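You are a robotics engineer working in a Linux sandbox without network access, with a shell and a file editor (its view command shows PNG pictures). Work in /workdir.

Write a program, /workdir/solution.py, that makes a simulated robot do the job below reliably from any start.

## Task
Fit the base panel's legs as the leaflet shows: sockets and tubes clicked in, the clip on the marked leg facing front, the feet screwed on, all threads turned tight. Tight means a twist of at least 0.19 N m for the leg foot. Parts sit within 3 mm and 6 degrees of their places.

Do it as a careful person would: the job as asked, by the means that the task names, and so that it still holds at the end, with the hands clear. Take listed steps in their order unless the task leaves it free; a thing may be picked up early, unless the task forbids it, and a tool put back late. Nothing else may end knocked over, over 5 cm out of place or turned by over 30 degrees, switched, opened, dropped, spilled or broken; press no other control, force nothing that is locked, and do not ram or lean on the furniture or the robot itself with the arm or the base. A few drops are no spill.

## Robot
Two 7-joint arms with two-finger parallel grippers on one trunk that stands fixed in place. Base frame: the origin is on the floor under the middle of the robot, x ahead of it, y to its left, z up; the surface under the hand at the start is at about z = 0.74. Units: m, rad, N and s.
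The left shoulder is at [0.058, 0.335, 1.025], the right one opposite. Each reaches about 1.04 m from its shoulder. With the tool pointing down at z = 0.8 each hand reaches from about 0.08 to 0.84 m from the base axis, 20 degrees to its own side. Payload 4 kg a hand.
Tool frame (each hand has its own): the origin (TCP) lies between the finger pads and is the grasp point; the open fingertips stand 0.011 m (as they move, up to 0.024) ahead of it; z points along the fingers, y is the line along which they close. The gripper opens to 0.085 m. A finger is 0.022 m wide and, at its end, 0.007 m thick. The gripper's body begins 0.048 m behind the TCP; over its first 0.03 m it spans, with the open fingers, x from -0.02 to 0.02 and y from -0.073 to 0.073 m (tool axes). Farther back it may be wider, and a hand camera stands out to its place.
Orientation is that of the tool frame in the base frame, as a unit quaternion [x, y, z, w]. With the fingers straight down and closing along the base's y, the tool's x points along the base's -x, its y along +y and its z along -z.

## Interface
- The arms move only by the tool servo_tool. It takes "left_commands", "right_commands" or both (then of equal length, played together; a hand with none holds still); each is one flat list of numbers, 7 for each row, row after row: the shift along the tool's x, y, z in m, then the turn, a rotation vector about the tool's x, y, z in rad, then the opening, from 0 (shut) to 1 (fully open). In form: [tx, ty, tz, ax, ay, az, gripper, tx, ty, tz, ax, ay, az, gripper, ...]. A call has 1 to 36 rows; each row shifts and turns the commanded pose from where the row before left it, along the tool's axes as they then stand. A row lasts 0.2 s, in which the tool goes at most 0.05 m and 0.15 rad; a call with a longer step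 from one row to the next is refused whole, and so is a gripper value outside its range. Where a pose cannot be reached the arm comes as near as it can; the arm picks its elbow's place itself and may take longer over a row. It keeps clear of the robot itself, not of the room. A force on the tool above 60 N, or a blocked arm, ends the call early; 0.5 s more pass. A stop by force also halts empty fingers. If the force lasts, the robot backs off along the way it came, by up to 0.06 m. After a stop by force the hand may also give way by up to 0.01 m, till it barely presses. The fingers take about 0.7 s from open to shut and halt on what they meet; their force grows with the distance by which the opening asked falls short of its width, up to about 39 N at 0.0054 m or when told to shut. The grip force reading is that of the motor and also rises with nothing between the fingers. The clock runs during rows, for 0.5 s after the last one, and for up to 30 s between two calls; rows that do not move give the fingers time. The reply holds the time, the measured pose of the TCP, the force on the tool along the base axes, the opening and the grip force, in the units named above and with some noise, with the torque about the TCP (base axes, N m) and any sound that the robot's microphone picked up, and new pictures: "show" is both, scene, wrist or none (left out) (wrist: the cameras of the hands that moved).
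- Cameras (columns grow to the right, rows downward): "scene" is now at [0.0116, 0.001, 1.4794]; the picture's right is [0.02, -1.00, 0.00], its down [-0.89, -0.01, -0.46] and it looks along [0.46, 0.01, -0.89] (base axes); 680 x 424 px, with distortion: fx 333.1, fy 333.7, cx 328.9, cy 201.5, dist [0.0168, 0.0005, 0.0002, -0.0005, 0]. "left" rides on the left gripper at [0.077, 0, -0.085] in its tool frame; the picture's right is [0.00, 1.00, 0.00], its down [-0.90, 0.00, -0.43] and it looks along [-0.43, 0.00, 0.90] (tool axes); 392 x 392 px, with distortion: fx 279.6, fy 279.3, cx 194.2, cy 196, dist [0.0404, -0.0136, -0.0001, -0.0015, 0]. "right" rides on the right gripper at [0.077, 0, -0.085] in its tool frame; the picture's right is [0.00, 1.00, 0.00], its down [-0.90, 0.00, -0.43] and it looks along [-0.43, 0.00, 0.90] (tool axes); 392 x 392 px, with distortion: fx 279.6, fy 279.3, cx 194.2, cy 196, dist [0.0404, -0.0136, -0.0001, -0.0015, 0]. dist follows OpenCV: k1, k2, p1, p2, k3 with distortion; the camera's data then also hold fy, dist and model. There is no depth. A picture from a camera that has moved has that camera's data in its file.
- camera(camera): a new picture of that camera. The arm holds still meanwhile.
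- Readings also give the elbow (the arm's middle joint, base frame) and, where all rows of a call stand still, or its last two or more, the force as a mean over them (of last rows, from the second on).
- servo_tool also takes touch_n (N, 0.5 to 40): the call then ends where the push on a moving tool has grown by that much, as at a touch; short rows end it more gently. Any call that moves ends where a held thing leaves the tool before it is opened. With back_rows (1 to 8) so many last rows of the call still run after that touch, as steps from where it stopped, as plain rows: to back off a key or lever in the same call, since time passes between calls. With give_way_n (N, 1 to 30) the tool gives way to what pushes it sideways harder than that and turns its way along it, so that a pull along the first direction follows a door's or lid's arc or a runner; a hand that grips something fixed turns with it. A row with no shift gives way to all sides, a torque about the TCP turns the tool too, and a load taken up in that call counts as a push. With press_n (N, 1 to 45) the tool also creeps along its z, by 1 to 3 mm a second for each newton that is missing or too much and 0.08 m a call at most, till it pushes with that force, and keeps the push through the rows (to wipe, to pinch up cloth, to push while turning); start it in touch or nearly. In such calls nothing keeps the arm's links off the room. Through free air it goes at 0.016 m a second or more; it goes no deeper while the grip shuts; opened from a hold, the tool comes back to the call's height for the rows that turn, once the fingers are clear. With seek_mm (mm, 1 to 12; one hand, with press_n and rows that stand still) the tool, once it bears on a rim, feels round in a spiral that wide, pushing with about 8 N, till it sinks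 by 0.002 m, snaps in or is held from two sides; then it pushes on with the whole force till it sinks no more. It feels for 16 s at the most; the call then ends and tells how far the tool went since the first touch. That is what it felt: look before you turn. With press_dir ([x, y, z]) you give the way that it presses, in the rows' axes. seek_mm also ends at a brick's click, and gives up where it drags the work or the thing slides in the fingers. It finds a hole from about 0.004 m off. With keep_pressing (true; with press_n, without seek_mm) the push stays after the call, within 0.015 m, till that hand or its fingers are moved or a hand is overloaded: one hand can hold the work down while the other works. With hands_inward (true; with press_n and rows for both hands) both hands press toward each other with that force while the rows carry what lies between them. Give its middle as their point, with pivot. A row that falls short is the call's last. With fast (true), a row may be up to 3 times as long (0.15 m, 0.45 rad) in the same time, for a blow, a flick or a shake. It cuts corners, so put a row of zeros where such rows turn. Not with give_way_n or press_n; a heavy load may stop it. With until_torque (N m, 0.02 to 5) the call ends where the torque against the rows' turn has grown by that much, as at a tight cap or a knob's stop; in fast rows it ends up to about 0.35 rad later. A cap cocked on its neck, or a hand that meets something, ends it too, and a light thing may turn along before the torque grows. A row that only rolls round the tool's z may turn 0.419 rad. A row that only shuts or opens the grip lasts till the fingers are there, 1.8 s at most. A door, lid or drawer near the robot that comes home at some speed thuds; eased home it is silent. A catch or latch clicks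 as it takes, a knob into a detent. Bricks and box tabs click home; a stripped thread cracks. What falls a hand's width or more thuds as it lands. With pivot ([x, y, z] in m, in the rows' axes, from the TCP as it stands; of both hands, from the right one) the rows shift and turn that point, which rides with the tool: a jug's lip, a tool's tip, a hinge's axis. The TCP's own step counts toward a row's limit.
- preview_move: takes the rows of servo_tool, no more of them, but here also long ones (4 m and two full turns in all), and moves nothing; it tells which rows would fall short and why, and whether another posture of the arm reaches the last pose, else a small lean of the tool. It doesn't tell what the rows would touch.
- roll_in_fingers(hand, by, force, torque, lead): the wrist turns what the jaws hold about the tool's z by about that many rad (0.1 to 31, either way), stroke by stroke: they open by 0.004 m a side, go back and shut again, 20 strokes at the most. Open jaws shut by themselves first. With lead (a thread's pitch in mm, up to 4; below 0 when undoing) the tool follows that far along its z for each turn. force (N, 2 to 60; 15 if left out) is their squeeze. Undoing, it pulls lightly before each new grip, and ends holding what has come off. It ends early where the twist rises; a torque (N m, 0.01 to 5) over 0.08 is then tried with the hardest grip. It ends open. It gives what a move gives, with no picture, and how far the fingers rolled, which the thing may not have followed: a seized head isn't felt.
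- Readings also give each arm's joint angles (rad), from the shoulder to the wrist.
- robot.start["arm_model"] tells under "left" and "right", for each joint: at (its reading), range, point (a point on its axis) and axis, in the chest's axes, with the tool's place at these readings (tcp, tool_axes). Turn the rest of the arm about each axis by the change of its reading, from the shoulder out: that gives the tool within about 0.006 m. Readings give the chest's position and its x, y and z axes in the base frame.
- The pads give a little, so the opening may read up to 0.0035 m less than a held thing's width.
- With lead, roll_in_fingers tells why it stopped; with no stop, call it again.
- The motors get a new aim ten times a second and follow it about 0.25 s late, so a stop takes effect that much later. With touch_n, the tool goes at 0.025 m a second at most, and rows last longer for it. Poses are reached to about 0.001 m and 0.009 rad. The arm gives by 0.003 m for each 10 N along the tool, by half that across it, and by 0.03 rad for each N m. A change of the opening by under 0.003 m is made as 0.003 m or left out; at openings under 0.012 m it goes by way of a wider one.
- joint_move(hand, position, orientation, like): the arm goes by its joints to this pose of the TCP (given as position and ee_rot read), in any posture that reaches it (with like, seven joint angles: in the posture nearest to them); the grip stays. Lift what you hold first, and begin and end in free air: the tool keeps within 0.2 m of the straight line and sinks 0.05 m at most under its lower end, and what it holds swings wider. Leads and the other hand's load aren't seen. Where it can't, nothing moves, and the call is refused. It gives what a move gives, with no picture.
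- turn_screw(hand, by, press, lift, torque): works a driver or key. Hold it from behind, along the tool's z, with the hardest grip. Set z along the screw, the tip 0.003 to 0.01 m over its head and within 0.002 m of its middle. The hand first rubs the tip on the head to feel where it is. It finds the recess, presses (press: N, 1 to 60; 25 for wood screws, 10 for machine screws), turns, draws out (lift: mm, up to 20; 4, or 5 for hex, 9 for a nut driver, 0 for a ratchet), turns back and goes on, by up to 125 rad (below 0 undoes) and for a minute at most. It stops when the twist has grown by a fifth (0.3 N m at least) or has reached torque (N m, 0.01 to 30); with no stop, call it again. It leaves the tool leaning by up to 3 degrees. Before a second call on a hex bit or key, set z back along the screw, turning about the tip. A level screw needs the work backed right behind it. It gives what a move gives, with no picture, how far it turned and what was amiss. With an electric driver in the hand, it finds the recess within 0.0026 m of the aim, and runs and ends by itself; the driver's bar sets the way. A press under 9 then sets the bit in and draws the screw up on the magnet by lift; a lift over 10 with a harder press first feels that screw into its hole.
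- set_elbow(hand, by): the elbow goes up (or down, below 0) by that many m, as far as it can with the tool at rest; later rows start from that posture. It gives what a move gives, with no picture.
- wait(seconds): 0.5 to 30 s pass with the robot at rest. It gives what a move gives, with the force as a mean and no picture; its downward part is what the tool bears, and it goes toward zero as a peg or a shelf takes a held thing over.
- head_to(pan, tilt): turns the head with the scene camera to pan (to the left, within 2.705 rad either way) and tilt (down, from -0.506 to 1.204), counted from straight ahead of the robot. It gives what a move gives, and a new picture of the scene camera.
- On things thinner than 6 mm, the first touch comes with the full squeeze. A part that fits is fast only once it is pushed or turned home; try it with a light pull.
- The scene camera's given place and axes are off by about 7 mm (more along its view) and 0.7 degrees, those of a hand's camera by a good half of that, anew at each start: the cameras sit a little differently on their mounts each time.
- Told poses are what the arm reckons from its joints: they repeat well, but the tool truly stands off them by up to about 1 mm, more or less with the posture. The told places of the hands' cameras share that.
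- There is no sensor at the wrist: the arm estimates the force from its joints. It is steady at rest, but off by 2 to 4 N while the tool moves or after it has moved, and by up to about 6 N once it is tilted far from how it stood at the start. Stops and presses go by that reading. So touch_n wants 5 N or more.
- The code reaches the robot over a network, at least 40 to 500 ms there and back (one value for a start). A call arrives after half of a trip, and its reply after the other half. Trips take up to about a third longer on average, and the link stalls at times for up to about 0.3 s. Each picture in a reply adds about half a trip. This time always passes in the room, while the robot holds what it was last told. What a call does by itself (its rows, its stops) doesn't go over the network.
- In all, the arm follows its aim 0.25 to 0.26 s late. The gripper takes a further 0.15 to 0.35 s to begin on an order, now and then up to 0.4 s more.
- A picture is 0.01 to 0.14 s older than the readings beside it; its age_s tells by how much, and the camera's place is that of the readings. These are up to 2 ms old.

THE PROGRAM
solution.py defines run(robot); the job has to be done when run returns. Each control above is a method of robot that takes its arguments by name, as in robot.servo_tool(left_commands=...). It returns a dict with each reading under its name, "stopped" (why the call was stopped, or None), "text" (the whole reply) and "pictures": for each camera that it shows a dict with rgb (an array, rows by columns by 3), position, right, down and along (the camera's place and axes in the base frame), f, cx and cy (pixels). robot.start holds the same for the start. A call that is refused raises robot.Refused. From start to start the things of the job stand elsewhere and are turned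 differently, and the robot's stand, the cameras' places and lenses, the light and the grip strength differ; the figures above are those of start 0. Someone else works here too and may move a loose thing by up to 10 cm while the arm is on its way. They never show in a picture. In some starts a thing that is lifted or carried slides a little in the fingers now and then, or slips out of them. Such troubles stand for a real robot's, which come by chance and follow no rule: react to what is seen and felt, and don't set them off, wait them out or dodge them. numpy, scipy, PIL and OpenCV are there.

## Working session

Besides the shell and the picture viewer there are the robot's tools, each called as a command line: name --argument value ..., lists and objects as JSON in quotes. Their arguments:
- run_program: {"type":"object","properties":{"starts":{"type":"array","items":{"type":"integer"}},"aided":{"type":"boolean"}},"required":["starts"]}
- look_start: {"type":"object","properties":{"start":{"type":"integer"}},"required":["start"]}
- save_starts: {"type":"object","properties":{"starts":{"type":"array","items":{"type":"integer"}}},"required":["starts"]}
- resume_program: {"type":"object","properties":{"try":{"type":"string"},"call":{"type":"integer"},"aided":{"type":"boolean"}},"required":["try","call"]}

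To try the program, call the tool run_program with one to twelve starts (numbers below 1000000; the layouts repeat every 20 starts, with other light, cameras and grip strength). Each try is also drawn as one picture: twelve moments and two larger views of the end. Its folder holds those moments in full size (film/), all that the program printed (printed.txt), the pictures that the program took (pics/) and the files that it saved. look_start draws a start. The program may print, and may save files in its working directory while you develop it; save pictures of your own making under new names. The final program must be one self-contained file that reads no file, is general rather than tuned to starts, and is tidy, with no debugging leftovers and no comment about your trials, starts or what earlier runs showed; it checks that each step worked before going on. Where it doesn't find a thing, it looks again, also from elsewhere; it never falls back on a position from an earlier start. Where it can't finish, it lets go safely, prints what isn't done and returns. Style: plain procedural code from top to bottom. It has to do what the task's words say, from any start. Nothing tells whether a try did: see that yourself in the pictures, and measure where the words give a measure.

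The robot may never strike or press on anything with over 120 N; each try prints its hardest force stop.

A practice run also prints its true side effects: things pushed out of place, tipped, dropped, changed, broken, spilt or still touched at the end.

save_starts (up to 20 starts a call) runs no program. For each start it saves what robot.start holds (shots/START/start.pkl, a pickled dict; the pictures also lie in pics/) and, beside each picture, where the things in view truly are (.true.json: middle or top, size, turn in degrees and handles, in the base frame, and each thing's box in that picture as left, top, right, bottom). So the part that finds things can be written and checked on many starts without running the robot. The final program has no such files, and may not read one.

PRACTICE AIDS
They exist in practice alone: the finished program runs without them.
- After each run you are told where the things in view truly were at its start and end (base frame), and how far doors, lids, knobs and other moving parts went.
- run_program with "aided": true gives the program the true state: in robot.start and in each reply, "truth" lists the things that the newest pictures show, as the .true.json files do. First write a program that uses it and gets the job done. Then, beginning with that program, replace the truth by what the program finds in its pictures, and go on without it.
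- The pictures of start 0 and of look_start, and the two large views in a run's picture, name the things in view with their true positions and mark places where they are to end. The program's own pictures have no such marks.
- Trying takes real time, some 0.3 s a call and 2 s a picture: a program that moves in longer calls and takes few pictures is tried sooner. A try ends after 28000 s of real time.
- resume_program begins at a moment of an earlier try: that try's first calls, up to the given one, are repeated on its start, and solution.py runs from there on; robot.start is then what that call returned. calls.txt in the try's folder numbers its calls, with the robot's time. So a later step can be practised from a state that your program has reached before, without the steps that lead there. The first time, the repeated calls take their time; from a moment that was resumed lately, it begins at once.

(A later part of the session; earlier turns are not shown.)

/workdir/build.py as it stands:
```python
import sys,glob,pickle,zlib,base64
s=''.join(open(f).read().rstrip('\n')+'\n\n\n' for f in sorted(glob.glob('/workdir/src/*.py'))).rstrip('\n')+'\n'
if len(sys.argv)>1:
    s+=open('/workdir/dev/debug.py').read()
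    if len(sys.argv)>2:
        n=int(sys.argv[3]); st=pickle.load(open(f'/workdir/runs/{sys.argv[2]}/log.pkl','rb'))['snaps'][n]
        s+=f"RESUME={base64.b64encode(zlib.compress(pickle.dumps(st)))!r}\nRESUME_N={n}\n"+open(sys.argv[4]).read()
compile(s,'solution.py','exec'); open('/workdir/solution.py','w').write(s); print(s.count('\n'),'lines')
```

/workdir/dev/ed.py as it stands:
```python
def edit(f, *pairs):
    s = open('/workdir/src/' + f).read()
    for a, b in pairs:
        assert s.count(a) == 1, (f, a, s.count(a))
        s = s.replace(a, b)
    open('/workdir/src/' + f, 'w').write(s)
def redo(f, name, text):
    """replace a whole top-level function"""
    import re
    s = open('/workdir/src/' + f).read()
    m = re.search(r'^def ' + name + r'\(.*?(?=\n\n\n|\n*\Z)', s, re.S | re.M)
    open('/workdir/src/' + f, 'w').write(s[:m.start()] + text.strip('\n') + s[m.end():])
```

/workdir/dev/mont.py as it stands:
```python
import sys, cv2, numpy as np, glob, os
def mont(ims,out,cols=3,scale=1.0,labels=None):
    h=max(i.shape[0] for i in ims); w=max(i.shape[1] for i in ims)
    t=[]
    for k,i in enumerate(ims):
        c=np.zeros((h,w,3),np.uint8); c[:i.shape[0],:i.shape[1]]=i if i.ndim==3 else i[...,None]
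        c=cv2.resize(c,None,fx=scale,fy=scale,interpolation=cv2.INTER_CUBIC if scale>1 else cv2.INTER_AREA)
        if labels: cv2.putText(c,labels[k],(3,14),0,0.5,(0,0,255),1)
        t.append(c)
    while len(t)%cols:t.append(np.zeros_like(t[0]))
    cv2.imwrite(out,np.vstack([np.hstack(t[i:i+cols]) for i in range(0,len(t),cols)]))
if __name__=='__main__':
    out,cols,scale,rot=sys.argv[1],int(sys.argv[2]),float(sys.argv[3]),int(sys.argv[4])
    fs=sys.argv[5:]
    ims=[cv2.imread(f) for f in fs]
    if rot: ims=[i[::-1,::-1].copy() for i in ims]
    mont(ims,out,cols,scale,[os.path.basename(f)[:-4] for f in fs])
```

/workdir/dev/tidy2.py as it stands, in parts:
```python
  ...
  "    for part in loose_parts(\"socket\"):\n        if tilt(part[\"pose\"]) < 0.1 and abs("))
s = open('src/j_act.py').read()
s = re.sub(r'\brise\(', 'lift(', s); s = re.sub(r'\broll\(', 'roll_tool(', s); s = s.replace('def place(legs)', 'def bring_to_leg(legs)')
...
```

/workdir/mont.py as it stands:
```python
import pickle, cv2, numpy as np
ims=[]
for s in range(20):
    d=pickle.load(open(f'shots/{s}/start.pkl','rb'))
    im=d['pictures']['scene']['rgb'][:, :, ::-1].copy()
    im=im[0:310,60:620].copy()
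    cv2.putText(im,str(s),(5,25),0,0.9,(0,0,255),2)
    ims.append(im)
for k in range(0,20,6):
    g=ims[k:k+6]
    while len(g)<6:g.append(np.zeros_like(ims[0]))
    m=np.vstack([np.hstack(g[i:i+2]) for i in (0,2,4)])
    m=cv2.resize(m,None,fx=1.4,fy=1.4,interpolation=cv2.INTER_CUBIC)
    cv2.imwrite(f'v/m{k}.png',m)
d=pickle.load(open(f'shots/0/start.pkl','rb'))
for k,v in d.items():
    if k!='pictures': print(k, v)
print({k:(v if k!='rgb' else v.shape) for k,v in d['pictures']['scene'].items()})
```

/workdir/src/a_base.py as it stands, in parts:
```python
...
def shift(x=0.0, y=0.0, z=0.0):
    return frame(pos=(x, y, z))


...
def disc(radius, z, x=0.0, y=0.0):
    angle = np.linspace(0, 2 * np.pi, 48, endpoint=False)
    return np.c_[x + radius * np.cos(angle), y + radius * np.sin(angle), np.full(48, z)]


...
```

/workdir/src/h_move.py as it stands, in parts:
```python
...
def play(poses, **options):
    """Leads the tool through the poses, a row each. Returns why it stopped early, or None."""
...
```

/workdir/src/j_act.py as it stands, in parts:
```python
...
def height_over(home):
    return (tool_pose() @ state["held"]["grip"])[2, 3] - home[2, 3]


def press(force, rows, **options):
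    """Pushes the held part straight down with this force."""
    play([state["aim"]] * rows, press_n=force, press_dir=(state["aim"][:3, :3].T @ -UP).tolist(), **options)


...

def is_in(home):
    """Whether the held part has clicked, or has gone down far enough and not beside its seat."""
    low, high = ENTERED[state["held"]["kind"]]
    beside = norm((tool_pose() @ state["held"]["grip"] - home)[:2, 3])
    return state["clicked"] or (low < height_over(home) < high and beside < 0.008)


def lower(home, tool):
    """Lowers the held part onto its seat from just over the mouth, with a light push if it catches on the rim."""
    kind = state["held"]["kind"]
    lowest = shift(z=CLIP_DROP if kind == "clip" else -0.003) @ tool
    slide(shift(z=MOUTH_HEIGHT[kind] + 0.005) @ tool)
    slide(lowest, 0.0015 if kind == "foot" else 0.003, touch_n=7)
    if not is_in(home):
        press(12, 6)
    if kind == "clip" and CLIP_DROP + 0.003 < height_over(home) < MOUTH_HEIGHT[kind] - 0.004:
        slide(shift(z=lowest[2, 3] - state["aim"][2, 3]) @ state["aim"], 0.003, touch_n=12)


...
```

resume_program --try "057_start216" --call 498 --aided true

```text
start 216: the program ran to its end; ended at 1401 s after 5 calls; force stops 0; side effects: lg foot1 is still touched; picture: runs/068_start216/film.png
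truly, at the start (base frame, m): unit base panel middle [0.422, -0.012, 0.749], turned -95.0 degrees; leg clip middle [0.575, 0.39, 0.751], turned 66.0 degrees; leg socket middle [0.335, 0.353, 0.761], turned -108.0 degrees; leg tube middle [0.525, 0.24, 0.79], turned -72.0 degrees; leg foot middle [0.282, -0.306, 0.767], turned -90.0 degrees; leg socket middle [0.309, 0.272, 0.761], turned -108.0 degrees; leg tube middle [0.612, -0.26, 0.79], turned -98.0 degrees; leg foot middle [0.282, -0.391, 0.767], turned -90.0 degrees; leg socket middle [0.416, 0.327, 0.761], turned -108.0 degrees; leg tube middle [0.563, 0.296, 0.79], turned -95.0 degrees; leg foot middle [0.633, -0.331, 0.764], turned 17.0 degrees; leg socket middle [0.39, 0.246, 0.761], turned -108.0 degrees; leg tube middle [0.522, -0.337, 0.756], turned -157.0 degrees; leg foot middle [0.532, -0.446, 0.764], turned 170.0 degrees; socket board middle [0.363, 0.3, 0.746], turned -108.0 degrees; leaflet middle [0.773, 0.03, 0.873], turned -107.0 degrees
truly, at the end (base frame, m): unit base panel middle [0.422, -0.012, 0.749], turned -95.0 degrees; leg clip middle [0.335, 0.132, 0.797], turned -95.0 degrees; leg socket middle [0.524, 0.114, 0.767], turned 85.0 degrees; leg tube middle [0.499, -0.154, 0.813], turned -178.0 degrees; leg foot middle [0.282, -0.306, 0.767], turned -90.0 degrees; leg socket middle [0.344, 0.131, 0.767], turned 85.0 degrees; leg tube middle [0.344, 0.131, 0.813], turned 13.0 degrees; leg foot middle [0.068, 0.013, 0.759], turned -14.0 degrees; leg socket middle [0.32, -0.138, 0.767], turned -95.0 degrees; leg tube middle [0.524, 0.114, 0.813], turned 37.0 degrees; leg foot middle [0.499, -0.154, 0.865], turned -86.0 degrees; leg socket middle [0.499, -0.154, 0.767], turned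 -95.0 degrees; leg tube middle [0.32, -0.138, 0.813], turned 162.0 degrees; leg foot middle [0.524, 0.114, 0.865], turned -65.0 degrees; socket board middle [0.363, 0.3, 0.746], turned -108.0 degrees; leaflet middle [0.773, 0.03, 0.873], turned -107.0 degrees
start {'position': [0.3465, 0.1328, 0.9103], 'ee_rot': [0.93, 0.352, -0.101, 0.032], 'ft_force': [-0.7, -1.0, 1.4], 'grip_width': 0.0575} stopped in row 11 (right hand): the force on the tool changed by as much as was asked; the commanded pose now lies on the row's line, as far along as the tool got
[('tube', [0.345, 0.131, 0.813], 0), ('foot', [0.345, 0.132, 0.884], 1)]
open {'position': [0.3471, 0.1332, 0.9109], 'ee_rot': [0.93, 0.352, -0.101, 0.032], 'ft_force': [1.4, 0.4, 0.9], 'grip_width': 0.072} None
[('tube', [0.344, 0.131, 0.813], 0)]
[('tube', [0.344, 0.131, 0.813], 0)]
```

```bash
cd /workdir && cat > dev/t_rel.py <<'E'
import glob,re,numpy as np
H=[]
for f in sorted(glob.glob('/workdir/runs/0[3-9]*/trace.txt')):
    L=open(f).read().split('\n'); kind=None
    for i,l in enumerate(L):
        m=re.search(r'===== (\w+)',l)
        if m: kind=m[1]
        m=re.search(r'set_in -> True h (\S+)',l)
        if m and kind=='foot':
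            nxt='\n'.join(L[i:i+6]); rel='grip_standing' in nxt
            lost='not on its leg' in '\n'.join(L[i:i+22]) and rel
            pressed='lower/press' in L[i-1]
            st=[x for x in L[i:i+12] if 'standing foot' in x]
            H.append((float(m[1]),rel,lost,pressed))
            if rel and (lost or float(m[1])>17): print(f.split('/')[-2],l[:40],lost,pressed,st[0][12:] if st else '')
H=np.array(H); print(len(H),'released',H[:,1].sum(),'lost',H[:,2].sum(),'pressed',H[:,3].sum())
print(np.histogram(H[:,0],np.arange(12,20.1,.5)))
print(np.histogram(H[H[:,1]>0,0],np.arange(12,20.1,.5))[0])
E
python dev/t_rel.py; sed -n 1,30p src/b_shapes.py; ls runs/068_start216/pics runs/068_start216/film; cat dev/r_jump.py dev/r_jolt.py | head -60
```

```text
035_start67  282  718.1 set_in -> True h 17.6 False True standing foot 2 right z 16.3 yaw 0.0 true z 0.881 yaw -155.0
049_start133  512 1306.4 set_in -> True h 17.1 False True standing foot 0 left z 15.9 yaw 0.0 true z 0.881 yaw 126.0
052_start138  419 1100.0 set_in -> True h 18.9 False False standing foot 1 right z 16.4 yaw 0.0 true z 0.881 yaw 164.0
055_start146  460 1183.2 set_in -> True h 18.6 False False standing foot 0 left z 15.5 yaw 0.0 true z 0.881 yaw -172.0
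055_start156  445 1092.7 set_in -> True h 18.7 False False standing foot 3 right z 15.8 yaw 0.0 true z 0.881 yaw -49.0
055_start174  552 1436.8 set_in -> True h 17.1 False False standing foot 3 right z 16.5 yaw 0.0 true z 0.881 yaw -52.0
204 released 72.0 lost 0.0 pressed 9.0
(array([ 0,  0,  1,  1,  1,  1,  3, 17, 53, 68, 41,  9,  0,  5,  0,  0]), array([12. , 12.5, 13. , 13.5, 14. , 14.5, 15. , 15.5, 16. , 16.5, 17. ,
       17.5, 18. , 18.5, 19. , 19.5, 20. ]))
[ 0  0  0  1  0  0  2 15 31 16  3  1  0  3  0  0]
# ---------------------------------------------------------------- the things

PANEL_HALF = np.array([0.182, 0.14])
PANEL_THICKNESS = 0.018
LEGS = [np.array([x, y, 0.0]) for y in (0.09, -0.09) for x in (-0.135, 0.135)]
PEG_X = 0.016
ARROW = np.array([[-0.022, -0.11, 0], [0.022, -0.11, 0], [0, -0.134, 0]])
LABEL = block((-0.055, 0.055), (-0.01, 0.05), (0,))
PANEL_RIM = np.array([p for p in block(np.linspace(-1, 1, 9), np.linspace(-1, 1, 7), (0,)) if np.abs(p).max() == 1])

RIB = np.vstack([block((-half, half), (-0.001, 0.001), (z,)) for half, z in ((0.0335, 0.004), (0.021, 0.017))])
PEGS = [lathe((0.0047, -0.01), (0.0047, 0)) + (x, 0, 0) for x in (-PEG_X, PEG_X)]

# Each part as convex solids.
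SOLIDS = {
    "socket": [block((-0.028, 0.028), (-0.028, 0.028), (0, 0.0038)), lathe((0.021, 0.004), (0.021, 0.027)),
               apply(spin(np.pi / 4), RIB), apply(spin(-np.pi / 4), RIB)] + PEGS,
    "tube": [lathe((0.015, 0), (0.0161, 0.001), (0.0161, 0.099), (0.015, 0.1))],
    "clip": [lathe((0.0204, 0), (0.0204, 0.018)), block((-0.007, 0.007), (-0.037, -0.019), (0, 0.018)),
             block((-0.022, 0.022), (-0.0399, -0.0362), (0, 0.022))],
    "foot": [lathe((0.009, 0.0005), (0.0103, 0.003), (0.0103, 0.022)), lathe((0.0175, 0.022), (0.0175, 0.042)),
             lathe((0.017, 0.041), (0.029, 0.0438), (0.029, 0.047), (0.0285, 0.048))],
}
CLIP_BORE = 0.017
TINT = {"socket": "dark", "tube": "dark", "clip": "pale", "foot": "dark"}  # the picture layer that each part fills
MIDDLE = {"socket": (0, 0, 0.011), "tube": (0, 0, 0.05), "clip": (0, -0.008, 0.01), "foot": (0, 0, 0.03)}
SEAT_HEIGHT = {"socket": 0.0, "tube": 0.005, "clip": 0.028, "foot": 0.083}
ENTRY_HEIGHT = {"socket": 0.002, "tube": 0.002, "clip": 0.0, "foot": 0.016}  # over the seat, till it is made fast
THREAD_LEAD = 0.004 / (2 * np.pi)
COUNT = {"socket": 4, "tube": 4, "clip": 1, "foot": 4}
runs/068_start216/film:
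00_0s.png
01_45s.png
02_105s.png
03_155s.png
04_222s.png
05_326s.png
06_460s.png
07_646s.png
08_902s.png
09_1055s.png
10_1238s.png
11_1401s.png

runs/068_start216/pics:
556_right.json
556_right.png
558_right.json
558_right.png
560_right.json
560_right.png
def TT(r):
    T=r.get('truth') or []
    p=tool_pose()[:3,3]
    _p('      T', p, reading('ft_force'), reading('moment'), [(t['name'].split()[-1], np.round(t['centre'],4).tolist(), t['yaw'], t['tilt']) for t in T if t['name'].endswith(('panel','clip')) or (t['name'].endswith(('foot','tube')) and norm((t['centre']-p)[:2])<0.05)])
def resumed():
    global call
    c0=call
    def call(control, **a):
        r=c0(control, **a); TT(r)
        return r
    leg,twist=2,np.radians(285)
    held=state['held']; kind='foot'
    hover(leg, twist)
    view = look()
    see_grip(view)
    home = see_seat(view, kind, leg)
    tool = home @ spin(twist) @ inv(held["grip"])
    go(shift(z=0.022 + 0.016) @ tool)
    slide(shift(z=0.027) @ tool)
    look()
    for z in np.arange(0.026,0.0145,-0.001):
        slide(shift(z=z) @ tool)
    look()
def resumed():
    global play
    _play = play
    last = [None]
    def play(poses, **o):
        r = _play(poses, **o)
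        T = {t['name']: t for t in state['robot'].camera(camera='scene')['truth']}
        k = (T['unit base panel']['yaw'], T['unit base panel']['centre'], T.get('leg clip', {}).get('yaw'))
        if k != last[0]: _p('TRUTH', k)
        last[0] = k
        return r
    make_fast(*state['pending'])
```

```bash
cd /workdir && cat > solution.py <<'E'
import numpy as np
from scipy.spatial.transform import Rotation
def run(robot):
    def rep(r,tag):
        print(tag,{k[6:]:np.round(r[k],4).tolist() for k in ('right_position','right_ft_force','right_grip_width') if k in r},r.get('stopped'))
    def cam():
        r=robot.camera(camera='right')
        print([(t['name'][4:],np.round(t['centre'],4).tolist(),t['tilt']) for t in r['truth'] if t['name'] in('leg foot','leg tube') and np.hypot(t['centre'][0]-.344,t['centre'][1]-.131)<.1])
    d=Rotation.from_quat(robot.start['right_ee_rot']).as_matrix().T@[0,0,-1.]
    rep(robot.servo_tool(right_commands=[0]*42,press_n=12,press_dir=d.tolist()),'press'); cam()
    rep(robot.servo_tool(right_commands=[0,0,0,0,0,0,0.072/0.085]),'open'); cam()
    robot.wait(seconds=1); cam()
E
python dev/mont.py v/m216b.png 3 1.3 0 runs/068_start216/pics/*.png
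```

```text
(no output)
```

resume_program --try "057_start216" --call 498 --aided true

```text
start 216: the program ran to its end; ended at 1403 s after 6 calls; force stops 0; side effects: none; picture: runs/069_start216/film.png
truly, at the start (base frame, m): unit base panel middle [0.422, -0.012, 0.749], turned -95.0 degrees; leg clip middle [0.575, 0.39, 0.751], turned 66.0 degrees; leg socket middle [0.335, 0.353, 0.761], turned -108.0 degrees; leg tube middle [0.525, 0.24, 0.79], turned -72.0 degrees; leg foot middle [0.282, -0.306, 0.767], turned -90.0 degrees; leg socket middle [0.309, 0.272, 0.761], turned -108.0 degrees; leg tube middle [0.612, -0.26, 0.79], turned -98.0 degrees; leg foot middle [0.282, -0.391, 0.767], turned -90.0 degrees; leg socket middle [0.416, 0.327, 0.761], turned -108.0 degrees; leg tube middle [0.563, 0.296, 0.79], turned -95.0 degrees; leg foot middle [0.633, -0.331, 0.764], turned 17.0 degrees; leg socket middle [0.39, 0.246, 0.761], turned -108.0 degrees; leg tube middle [0.522, -0.337, 0.756], turned -157.0 degrees; leg foot middle [0.532, -0.446, 0.764], turned 170.0 degrees; socket board middle [0.363, 0.3, 0.746], turned -108.0 degrees; leaflet middle [0.773, 0.03, 0.873], turned -107.0 degrees
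truly, at the end (base frame, m): unit base panel middle [0.422, -0.012, 0.749], turned -95.0 degrees; leg clip middle [0.335, 0.132, 0.797], turned -95.0 degrees; leg socket middle [0.524, 0.114, 0.767], turned 85.0 degrees; leg tube middle [0.499, -0.154, 0.813], turned -178.0 degrees; leg foot middle [0.282, -0.306, 0.767], turned -90.0 degrees; leg socket middle [0.344, 0.131, 0.767], turned 85.0 degrees; leg tube middle [0.344, 0.131, 0.813], turned 13.0 degrees; leg foot middle [0.344, 0.131, 0.881], turned -87.0 degrees; leg socket middle [0.32, -0.138, 0.767], turned -95.0 degrees; leg tube middle [0.524, 0.114, 0.813], turned 37.0 degrees; leg foot middle [0.499, -0.154, 0.865], turned -86.0 degrees; leg socket middle [0.499, -0.154, 0.767], turned -95.0 degrees; leg tube middle [0.32, -0.138, 0.813], turned 162.0 degrees; leg foot middle [0.524, 0.114, 0.865], turned -65.0 degrees; socket board middle [0.363, 0.3, 0.746], turned -108.0 degrees; leaflet middle [0.773, 0.03, 0.873], turned -107.0 degrees
press {'position': [0.3467, 0.1329, 0.9103], 'ft_force': [-2.9, -3.4, 11.1], 'grip_width': 0.0575} None
[('tube', [0.345, 0.131, 0.813], 0), ('foot', [0.345, 0.132, 0.884], 1)]
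open {'position': [0.3466, 0.1328, 0.9103], 'ft_force': [-0.2, -0.3, 1.2], 'grip_width': 0.072} None
[('tube', [0.344, 0.131, 0.813], 0), ('foot', [0.344, 0.131, 0.881], 0)]
[('tube', [0.344, 0.131, 0.813], 0), ('foot', [0.344, 0.131, 0.881], 0)]
```

View /workdir/v/m216b.png

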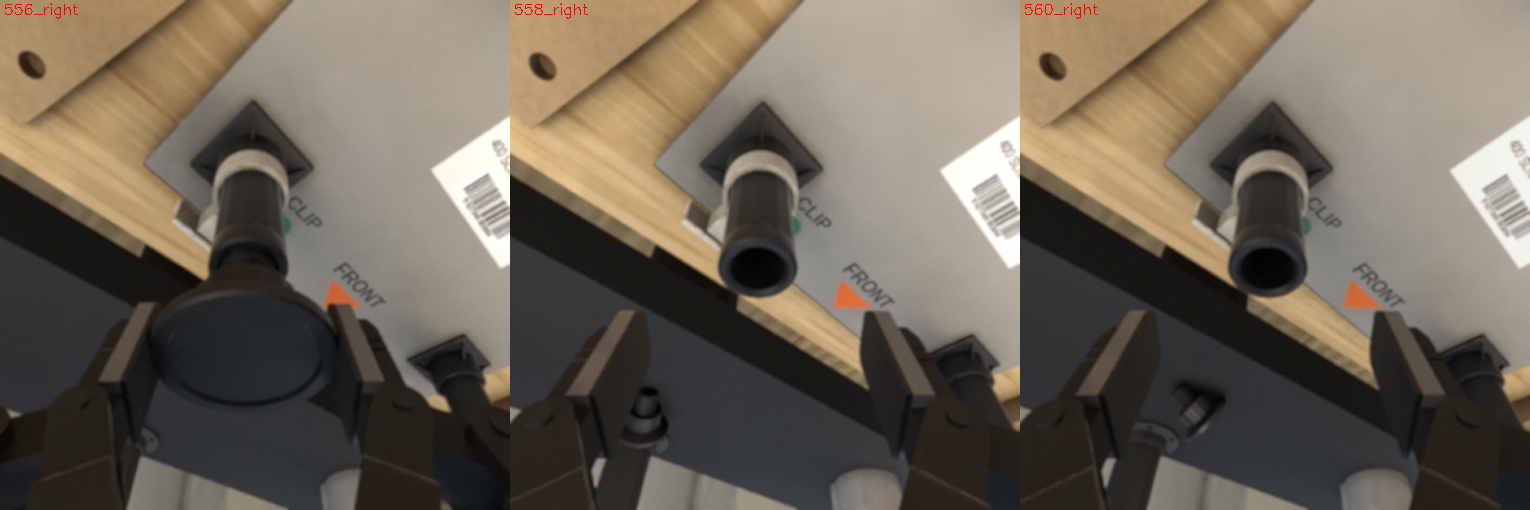

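```bash
cd /workdir && sed -i "s/press_n=12,press_dir=d.tolist()),'press')/press_n=12,seek_mm=3,press_dir=d.tolist()),'press')/" solution.py && grep -c seek_mm solution.py; grep -h "seek_mm" runs/0[3-9]*/trace.txt | grep "w 0.05[67]" | cut -c1-420 | head
```

```text
1
```

resume_program --try "057_start216" --call 498 --aided true

```text
start 216: the program ran to its end; ended at 1414 s after 6 calls; force stops 0; side effects: none; picture: runs/070_start216/film.png
truly, at the start (base frame, m): unit base panel middle [0.422, -0.012, 0.749], turned -95.0 degrees; leg clip middle [0.575, 0.39, 0.751], turned 66.0 degrees; leg socket middle [0.335, 0.353, 0.761], turned -108.0 degrees; leg tube middle [0.525, 0.24, 0.79], turned -72.0 degrees; leg foot middle [0.282, -0.306, 0.767], turned -90.0 degrees; leg socket middle [0.309, 0.272, 0.761], turned -108.0 degrees; leg tube middle [0.612, -0.26, 0.79], turned -98.0 degrees; leg foot middle [0.282, -0.391, 0.767], turned -90.0 degrees; leg socket middle [0.416, 0.327, 0.761], turned -108.0 degrees; leg tube middle [0.563, 0.296, 0.79], turned -95.0 degrees; leg foot middle [0.633, -0.331, 0.764], turned 17.0 degrees; leg socket middle [0.39, 0.246, 0.761], turned -108.0 degrees; leg tube middle [0.522, -0.337, 0.756], turned -157.0 degrees; leg foot middle [0.532, -0.446, 0.764], turned 170.0 degrees; socket board middle [0.363, 0.3, 0.746], turned -108.0 degrees; leaflet middle [0.773, 0.03, 0.873], turned -107.0 degrees
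truly, at the end (base frame, m): unit base panel middle [0.425, -0.016, 0.749], turned -96.0 degrees; leg clip middle [0.338, 0.127, 0.797], turned -95.0 degrees; leg socket middle [0.528, 0.109, 0.767], turned 84.0 degrees; leg tube middle [0.501, -0.159, 0.813], turned -178.0 degrees; leg foot middle [0.282, -0.306, 0.767], turned -90.0 degrees; leg socket middle [0.348, 0.127, 0.767], turned 85.0 degrees; leg tube middle [0.348, 0.127, 0.813], turned 13.0 degrees; leg foot middle [0.348, 0.127, 0.881], turned -88.0 degrees; leg socket middle [0.322, -0.142, 0.767], turned -96.0 degrees; leg tube middle [0.528, 0.109, 0.813], turned 37.0 degrees; leg foot middle [0.501, -0.159, 0.865], turned -86.0 degrees; leg socket middle [0.501, -0.159, 0.767], turned -96.0 degrees; leg tube middle [0.322, -0.142, 0.813], turned 161.0 degrees; leg foot middle [0.528, 0.109, 0.865], turned -66.0 degrees; socket board middle [0.363, 0.3, 0.746], turned -108.0 degrees; leaflet middle [0.773, 0.03, 0.873], turned -107.0 degrees
press {'position': [0.3492, 0.1271, 0.9071], 'ft_force': [2.0, -0.8, 1.3], 'grip_width': 0.0575} stopped in row 6 (right hand): it sank and bears again, or is held from two sides; the commanded pose is now the measured one
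[('tube', [0.348, 0.127, 0.813], 0), ('foot', [0.348, 0.127, 0.881], 0)]
open {'position': [0.3492, 0.1271, 0.907], 'ft_force': [2.7, -0.8, 0.5], 'grip_width': 0.072} None
[('tube', [0.348, 0.127, 0.813], 0), ('foot', [0.348, 0.127, 0.881], 0)]
[('tube', [0.348, 0.127, 0.813], 0), ('foot', [0.348, 0.127, 0.881], 0)]
```

```bash
cd /workdir && cat > solution.py <<'E'
import numpy as np
from scipy.spatial.transform import Rotation
def run(robot):
    def rep(r,tag):
        print(tag,{k[6:]:np.round(r[k],4).tolist() for k in ('right_position','right_ft_force','right_grip_width') if k in r},r.get('stopped'))
    def cam():
        r=robot.camera(camera='right')
        print([(t['name'][4:],np.round(t['centre'],4).tolist(),t['tilt']) for t in r['truth'] if t['name'] in('leg foot','leg tube') and np.hypot(t['centre'][0]-.344,t['centre'][1]-.131)<.1])
    R=Rotation.from_quat(robot.start['right_ee_rot']).as_matrix(); d=R.T@[0,0,-1.]
    a=np.linspace(0,2*np.pi,16,endpoint=False)
    P=np.vstack([np.zeros((1,3)),0.0015*np.c_[np.cos(a),np.sin(a),0*a],np.zeros((3,3))])
    rows=np.c_[np.diff(P,axis=0)@R,np.zeros((len(P)-1,4))]
    rep(robot.servo_tool(right_commands=rows.ravel().tolist(),press_n=8,press_dir=d.tolist()),'press'); cam()
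    rep(robot.servo_tool(right_commands=[0,0,0,0,0,0,0.072/0.085]),'open'); cam()
E
grep -n -A6 "^def disc\|^def lathe" src/a_base.py
```

```text
96:def disc(radius, z, x=0.0, y=0.0):
97-    angle = np.linspace(0, 2 * np.pi, 48, endpoint=False)
98-    return np.c_[x + radius * np.cos(angle), y + radius * np.sin(angle), np.full(48, z)]
99-
100-
101:def lathe(*profile):
102-    return np.vstack([disc(radius, z) for radius, z in profile])
103-
104-
105-def block(xs, ys, zs):
106-    return np.array(list(itertools.product(xs, ys, zs)), float)
107-
```

resume_program --try "057_start216" --call 498 --aided true

```text
start 216: the program ran to its end; ended at 1404 s after 4 calls; force stops 0; side effects: none; picture: runs/071_start216/film.png
truly, at the start (base frame, m): unit base panel middle [0.422, -0.012, 0.749], turned -95.0 degrees; leg clip middle [0.575, 0.39, 0.751], turned 66.0 degrees; leg socket middle [0.335, 0.353, 0.761], turned -108.0 degrees; leg tube middle [0.525, 0.24, 0.79], turned -72.0 degrees; leg foot middle [0.282, -0.306, 0.767], turned -90.0 degrees; leg socket middle [0.309, 0.272, 0.761], turned -108.0 degrees; leg tube middle [0.612, -0.26, 0.79], turned -98.0 degrees; leg foot middle [0.282, -0.391, 0.767], turned -90.0 degrees; leg socket middle [0.416, 0.327, 0.761], turned -108.0 degrees; leg tube middle [0.563, 0.296, 0.79], turned -95.0 degrees; leg foot middle [0.633, -0.331, 0.764], turned 17.0 degrees; leg socket middle [0.39, 0.246, 0.761], turned -108.0 degrees; leg tube middle [0.522, -0.337, 0.756], turned -157.0 degrees; leg foot middle [0.532, -0.446, 0.764], turned 170.0 degrees; socket board middle [0.363, 0.3, 0.746], turned -108.0 degrees; leaflet middle [0.773, 0.03, 0.873], turned -107.0 degrees
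truly, at the end (base frame, m): unit base panel middle [0.422, -0.012, 0.749], turned -95.0 degrees; leg clip middle [0.335, 0.132, 0.797], turned -95.0 degrees; leg socket middle [0.524, 0.115, 0.767], turned 85.0 degrees; leg tube middle [0.499, -0.154, 0.813], turned -178.0 degrees; leg foot middle [0.282, -0.306, 0.767], turned -90.0 degrees; leg socket middle [0.345, 0.131, 0.767], turned 85.0 degrees; leg tube middle [0.345, 0.131, 0.813], turned 13.0 degrees; leg foot middle [0.345, 0.131, 0.881], turned -87.0 degrees; leg socket middle [0.32, -0.138, 0.767], turned -96.0 degrees; leg tube middle [0.524, 0.115, 0.813], turned 37.0 degrees; leg foot middle [0.499, -0.154, 0.865], turned -86.0 degrees; leg socket middle [0.499, -0.154, 0.767], turned -95.0 degrees; leg tube middle [0.32, -0.138, 0.813], turned 162.0 degrees; leg foot middle [0.524, 0.115, 0.865], turned -66.0 degrees; socket board middle [0.363, 0.3, 0.746], turned -108.0 degrees; leaflet middle [0.773, 0.03, 0.873], turned -107.0 degrees
press {'position': [0.3462, 0.1322, 0.907], 'ft_force': [-1.3, -3.8, 7.6], 'grip_width': 0.0575} None
[('tube', [0.345, 0.131, 0.813], 0), ('foot', [0.345, 0.132, 0.881], 0)]
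open {'position': [0.3462, 0.1319, 0.9071], 'ft_force': [1.6, -0.6, 1.6], 'grip_width': 0.072} None
[('tube', [0.345, 0.131, 0.813], 0), ('foot', [0.345, 0.131, 0.881], 0)]
```

```bash
cd /workdir/dev && python - <<'E'
from ed import *
edit('j_act.py',
('''def press(force, rows, **options):
    """Pushes the held part straight down with this force."""
    play([state["aim"]] * rows, press_n=force, press_dir=(state["aim"][:3, :3].T @ -UP).tolist(), **options)
''','''def press(force, rows, detour=(), **options):
    """Pushes the held part straight down with this force, first along the detour and then for so many rows at rest."""
    poses = [shift(*offset) @ state["aim"] for offset in detour] + [state["aim"]] * rows
    play(poses, press_n=force, press_dir=(state["aim"][:3, :3].T @ -UP).tolist(), **options)
'''),
('''def is_in(home):
''','''def is_in(home, margin=0.0):
'''),
('''(low < height_over(home) < high and beside < 0.008)''','''(low < height_over(home) < high - margin and beside < 0.008)'''),
('''    """Lowers the held part onto its seat from just over the mouth, with a light push if it catches on the rim."""
''','''    """Lowers the held part onto its seat from just over the mouth; if it catches, with a light push and a stir."""
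'''),
('''        press(12, 6)
    if kind == "clip" and''','''        press(12, 6)
    if not is_in(home, margin=0.0013):
        press(8, 3, detour=disc(0.0015, 0)[::3])
    if kind == "clip" and'''))
E
cat > t_seq.py <<'E'
import os,sys,json
r=f'/workdir/runs/{sys.argv[1]}'
pics=sorted([f for f in os.listdir(r+'/pics') if f.endswith('png')],key=lambda f:int(f.split('_')[0]))[4:]
print(' '.join(p.split('_')[0]+{'r':'r','l':'l','s':'S'}[p.split('_')[1][0]] for p in pics if int(p.split('_')[0])>int(sys.argv[2])))
E
python t_seq.py 057_start212 350
```

```text
352l 354l 356l 363l 366l 373l 383l 385l 388l 395l 397l 401l 406l 409l 411l 418l 420l 461l 466r 469r 471r 474r 476r 478r 485r 487r 526r 528r 530r 538r 540r 579r 581r 583r 593S 596r 599r 601r 603r 608l 610l 621S 624r 627r 629r 631r 636l 638l 640l 642l 644l 646l 652r 654r 656r 658r 660r 662r 667l 670l 680S 683l 685l 695S 698l 701l 708l 715l 717l 724l 726l 774l 776l
```

```bash
cd /workdir && P=runs/057_start212/pics; python dev/mont.py v/m212.png 5 0.95 0 $P/{581,583,596,599,601}_right.png $P/{608,610,667,670,683,685,698,701,708,715}_left.png
```

```text
(no output)
```

View /workdir/v/m212.png

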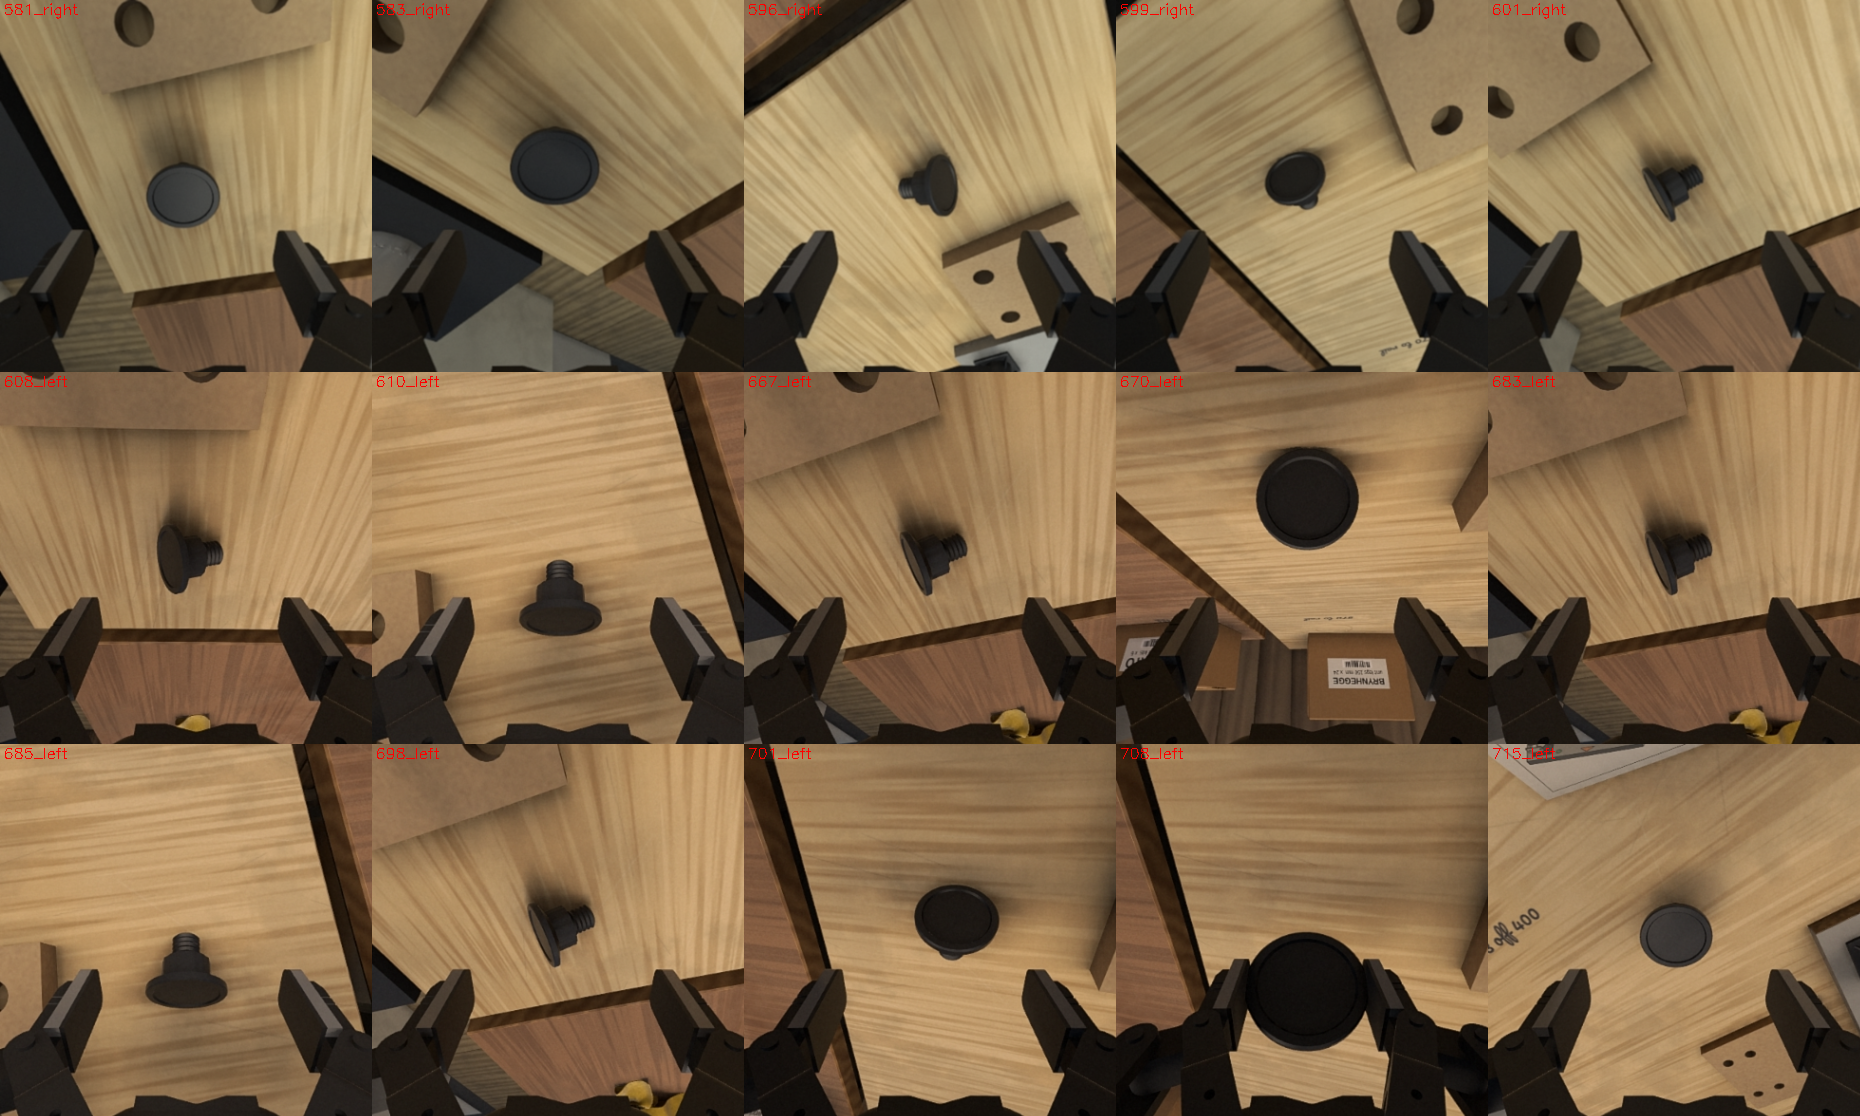

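```bash
cd /workdir && sed -n 1,80p src/g_plan.py; sed -n 120,181p src/g_plan.py
```

```text
# ---------------------------------------------------------------- choosing grasps

# Where the pads take a part: the point between them in the part's frame, how far behind the fingertips
# it lies, the part's width there, the turns of the grasp round its axis in degrees, and a cost.
# A makeshift hold serves to move the part, but not to fit it.
MAKESHIFT = 3
ANY_TURN, SQUARE_TURNS = range(0, 360, 15), range(0, 360, 90)
HOLDS = {
    "socket": [((0, 0, 0.0185), 0.012, 0.042, SQUARE_TURNS, 0), ((0, 0, 0.022), 0.012, 0.042, SQUARE_TURNS, 0.2),
               ((0, 0, 0.02), 0.006, 0.042, SQUARE_TURNS, 0.6), ((0, 0, 0.002), 0.01, 0.056, SQUARE_TURNS, MAKESHIFT)],
    "tube": [((0, 0, 0.064), 0.019, 0.033, ANY_TURN, 0), ((0, 0, 0.078), 0.019, 0.033, ANY_TURN, 0.1),
             ((0, 0, 0.064), 0.007, 0.033, ANY_TURN, 0.3), ((0, 0, 0.048), 0.007, 0.033, ANY_TURN, 0.6),
             ((0, 0, 0.08), 0.007, 0.033, ANY_TURN, 0.6), ((0, 0, 0.022), 0.007, 0.032, ANY_TURN, MAKESHIFT),
             ((0, 0, 0.05), 0.002, 0.033, ANY_TURN, MAKESHIFT + 2)],
    "clip": [((0, -0.0097, 0.014), 0.009, 0.0605, (0, 180), 0),
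             ((0, -0.0097, 0.005), 0.009, 0.0605, (0, 180), MAKESHIFT),
             ((0, 0, 0.013), 0.009, 0.0412, (90, 270), MAKESHIFT),
             ((0, -0.038, 0.005), 0.008, 0.044, (90, 270), MAKESHIFT + 2)],
    "foot": [((0, 0, 0.0455), 0.016, 0.058, ANY_TURN, 0), ((0, 0, 0.0455), 0.009, 0.058, ANY_TURN, 0.3),
             ((0, 0, 0.028), 0.007, 0.035, ANY_TURN, MAKESHIFT),
             ((0, 0, 0.009), 0.006, 0.021, ANY_TURN, MAKESHIFT + 2)],
}
SPARE_OPENING = 0.014
MOUTH_HEIGHT = {"socket": 0.01, "tube": 0.023, "clip": 0.077, "foot": 0.022}
CLIP_DROP = 0.016
HOVER = 0.025
APPROACH = 0.07
AWKWARD, DETOUR = 4.5, 2.0
TIPS_UPRIGHT = 1.12  # the tilt up to which a flat part that is set on its edge falls back on its base


def upright_roll(part):
    """The part's pose, with a round part rolled about its axis so that its y axis lies level."""
    pose = part["pose"]
    if part["kind"] in ("tube", "foot") and 0.05 < tilt(pose) < np.pi - 0.05:
        return pose @ spin(np.arctan2(pose[2, 1], pose[2, 0]))
    return pose


def grasps(part, hands, others, spare=SPARE_OPENING):
    """Ways to take the part: the hand, the part's pose in the tool's frame, its width there and a cost.

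    Where there is no room for the fingers, they come less widely opened and may lean far to one side.
    """
    pose, things, found = upright_roll(part), obstacles(others), []
    cramped = spare < SPARE_OPENING
    sideways = 0.55 if cramped else 0.25 + 0.2 * (part["kind"] == "socket")
    for point, depth, width, turns, cost in HOLDS[part["kind"]]:
        rolls, leans, _ = np.radians(block(turns, range(-180, 180, 6), (0,))).T
        tools = pose @ shift(*point) @ spin(rolls) @ frame(DOWN) @ pitch(-leans) @ shift(z=depth - fingertip(width))
        tools = tools[(tools[:, 2, 2] < -0.45) & (np.abs(tools[:, 2, 1]) < sideways)]
        for hand in hands:
            costs = cost + np.maximum(strain(hand, tools), strain(hand, backed(tools, APPROACH)))
            ways, costs = tools[np.isfinite(costs)], costs[np.isfinite(costs)]
            if not len(ways):
                continue
            balls = hand_balls(width + spare)
            descent = np.array([backed(ways, rise) for rise in (0, 0.015, 0.03, 0.05, APPROACH)])
            costs += burden(clearance(balls, descent, things[1:]).min(axis=0), 0.012, 0.002)
            costs += 0.2 * burden(np.minimum(clearance(balls, descent, part_obstacles(part)).min(axis=0),
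                                             clearance(hand_balls(width), ways, things[:1])), 0.003, 0.0015)
            costs += slant(ways) ** 2 + 4 * np.abs(ways[:, 2, 1])
            found += [dict(hand=hand, tool=way, grip=inv(way) @ pose, width=width, spare=spare, cost=total,
                           fits=cost < MAKESHIFT) for way, total in zip(ways, costs) if np.isfinite(total)]
    if not found and not cramped:
        return grasps(part, hands, others, spare / 2)
    return sorted(found, key=lambda grasp: grasp["cost"])


def placing_costs(hand, tools, width, rise, things):
    """The cost of bringing the tool down to each of these poses from that far above, and of letting go there."""
    costs = np.maximum(strain(hand, tools), strain(hand, backed(tools, rise)))
    ok = np.isfinite(costs)
    if ok.any():
        descent = np.array([backed(tools[ok], share * rise) for share in (0, 0.5, 1)])
        costs[ok] += burden(clearance(hand_balls(width + SPARE_OPENING), descent, things).min(axis=0), 0.02, 0.004)
    return costs


def fittings(kind, leg, grasp):
def restings(kind, grasp, spots, others):
    """The poses in which this grasp can put the part down, with costs that favour an easy next grasp.

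    As a last resort the part is set on an edge, as upright as may be, and tips over when it is let go.
    Where the fingers reach below it, it falls a little.
    """
    rests = [settle(kind, rot, np.zeros(3), 0)
             for rot in (frame(DOWN) @ pitch(np.radians((-60, 0, 60))) @ grasp["grip"])[:, :3, :3]]
    rests = [(rest, 2 * MAKESHIFT + 20 * (tilt(rest) > TIPS_UPRIGHT) + 8 * np.sin(tilt(rest))) for rest in rests]
    for roll, lean, _, _ in RESTS[kind]:
        rest = settle(kind, Rotation.from_euler("xy", (roll, lean), degrees=True).as_matrix(), np.zeros(3), 0)
        rolled = rest @ spin(np.radians(np.arange(0, 360, {"socket": 180, "clip": 360}.get(kind, 5))))
        tools = rolled @ inv(grasp["grip"])
        best = np.argmin(tools[:, 2, 2] + 3 * np.abs(tools[:, 2, 1]))
        if tools[best, 2, 2] < -0.4:
            rests.append((rolled[best], 0))
    balls, turns, poses, costs = hand_balls(grasp["width"]), spin(np.radians(np.arange(0, 360, 30))), [], []
    for rest, cost in rests:
        fall = max(0.002 - (apply(rest @ inv(grasp["grip"]), balls[:, :3])[:, 2] - balls[:, 3]).min(), 0)
        poses += [shift(*spot + fall * UP) @ turned @ rest for spot in spots for turned in turns]
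        costs += [cost + 2 * tilt(rest) + 400 * fall] * (len(spots) * len(turns))
    poses, things = np.array(poses), obstacles(others)[2:]
    tools = poses @ inv(grasp["grip"])
    costs = np.array(costs) + slant(tools) ** 2 + placing_costs(grasp["hand"], tools, grasp["width"], APPROACH, things)
    costs += burden(clearance(balls, tools, [panel_box()]), 0.002, 0.001)
    return poses, costs + np.minimum(regrasp_costs(kind, grasp, poses, things), 3)


def failures_near(grasp):
    return sum(np.dot((30, 1.5), apart(failed, grasp["tool"])) < 1 for failed in state["failed"])


def choose_grasp(part, legs, hands, near=None):
    """The cheapest grasp with which the part can go straight to one of these legs, or None.

    Where there is none, or only an awkward one, the grasp is for putting the part down in a better way, and
    has no leg. A grasp near a given tool pose is preferred, and one near a grasp that has failed is avoided.
    """
    kind, others = part["kind"], [other for other in known_parts() if other is not part]
    options = grasps(part, hands, others)
    for grasp in options:
        grasp["cost"] += 0.6 * (grasp["hand"] != state["hand"])
        grasp["cost"] += 0 if near is None else np.dot((20, 2), apart(near, grasp["tool"]))
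        grasp["cost"] += 1.5 * failures_near(grasp)
    options.sort(key=lambda grasp: grasp["cost"])
    best = dict(total=np.inf)
    for grasp in options:
        lean = slant(grasp["grip"])
        if grasp["fits"] and lean < 1.65 and grasp["cost"] + 3 * lean ** 2 < best["total"]:
            for leg in legs:
                total = grasp["cost"] + fittings(kind, leg, grasp)[1].min()
                best = dict(grasp, leg=leg, total=total) if total < best["total"] else best
    if best["total"] > AWKWARD:
        spots, tried = {hand: free_spots(hand, others) for hand in hands}, set()
        hopes = [DETOUR + grasp["cost"] + min(slant(grasp["grip"]) ** 2, np.pi) for grasp in options]
        for hope, grasp in sorted(zip(hopes, options), key=lambda pair: pair[0]):
            way = (grasp["hand"], *grasp["grip"][:3, 2:].round(3).ravel())
            if hope < best["total"] and way not in tried and len(tried) < 150:
                tried.add(way)
                total = DETOUR + grasp["cost"] + restings(kind, grasp, spots[grasp["hand"]], others)[1].min()
                best = dict(grasp, leg=None, total=total) if total < best["total"] else best
    return best if np.isfinite(best["total"]) else None
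```

```bash
cd /workdir && python build.py && python dev/lint.py && wc solution.py && ls src dev | head -100
```

```text
2069 lines
[]
unused ['run']
  2069  12652 100631 solution.py
dev:
cal0.npy
cal0.py
col.py
debug.py
drop.py
e1.py
e2.py
e3.py
e30.py
e31.py
e32.py
e4.py
e5.py
ed.py
ends.pkl
ends2.pkl
env.py
expo.npy
geo.py
judge.py
lib0.py
lint.py
mont.py
motion0.py
ortho.py
probe.py
probe2.py
r_114.py
r_138.py
r_clip.py
r_edge.py
r_end.py
r_foot.py
r_grips.py
r_hand.py
r_jolt.py
r_jump.py
r_one.py
r_probe.py
r_screw.py
r_surv.py
r_twist.py
solution_036.py
solution_051.py
solution_057.py
t1.py
t_114.py
t_149.py
t_17.py
t_all.py
t_bias.py
t_board.py
t_cal.py
t_clip.py
t_clipbias.py
t_clipv.py
t_clipviews.py
t_clipyaw.py
t_dbg.py
t_dim.py
t_dim2.py
t_dim3.py
t_edge.py
t_end.py
t_ends.py
t_ends2.py
t_ends3.py
t_exam.py
t_exp.py
t_find.py
t_fing.py
t_fing2.py
t_flip.py
t_flip2.py
t_grip.py
t_hand.py
t_jump.py
t_l.py
t_lay.py
t_lost.py
t_moved.py
t_off.py
t_plan.py
t_rel.py
t_scene.py
t_see.py
t_seq.py
t_side.py
t_side2.py
t_slip.py
t_stand.py
t_stress.py
t_tmp.py
t_top.py
t_torque.py
t_track.py
t_yaw.py
tidy2.py
tone.py
```

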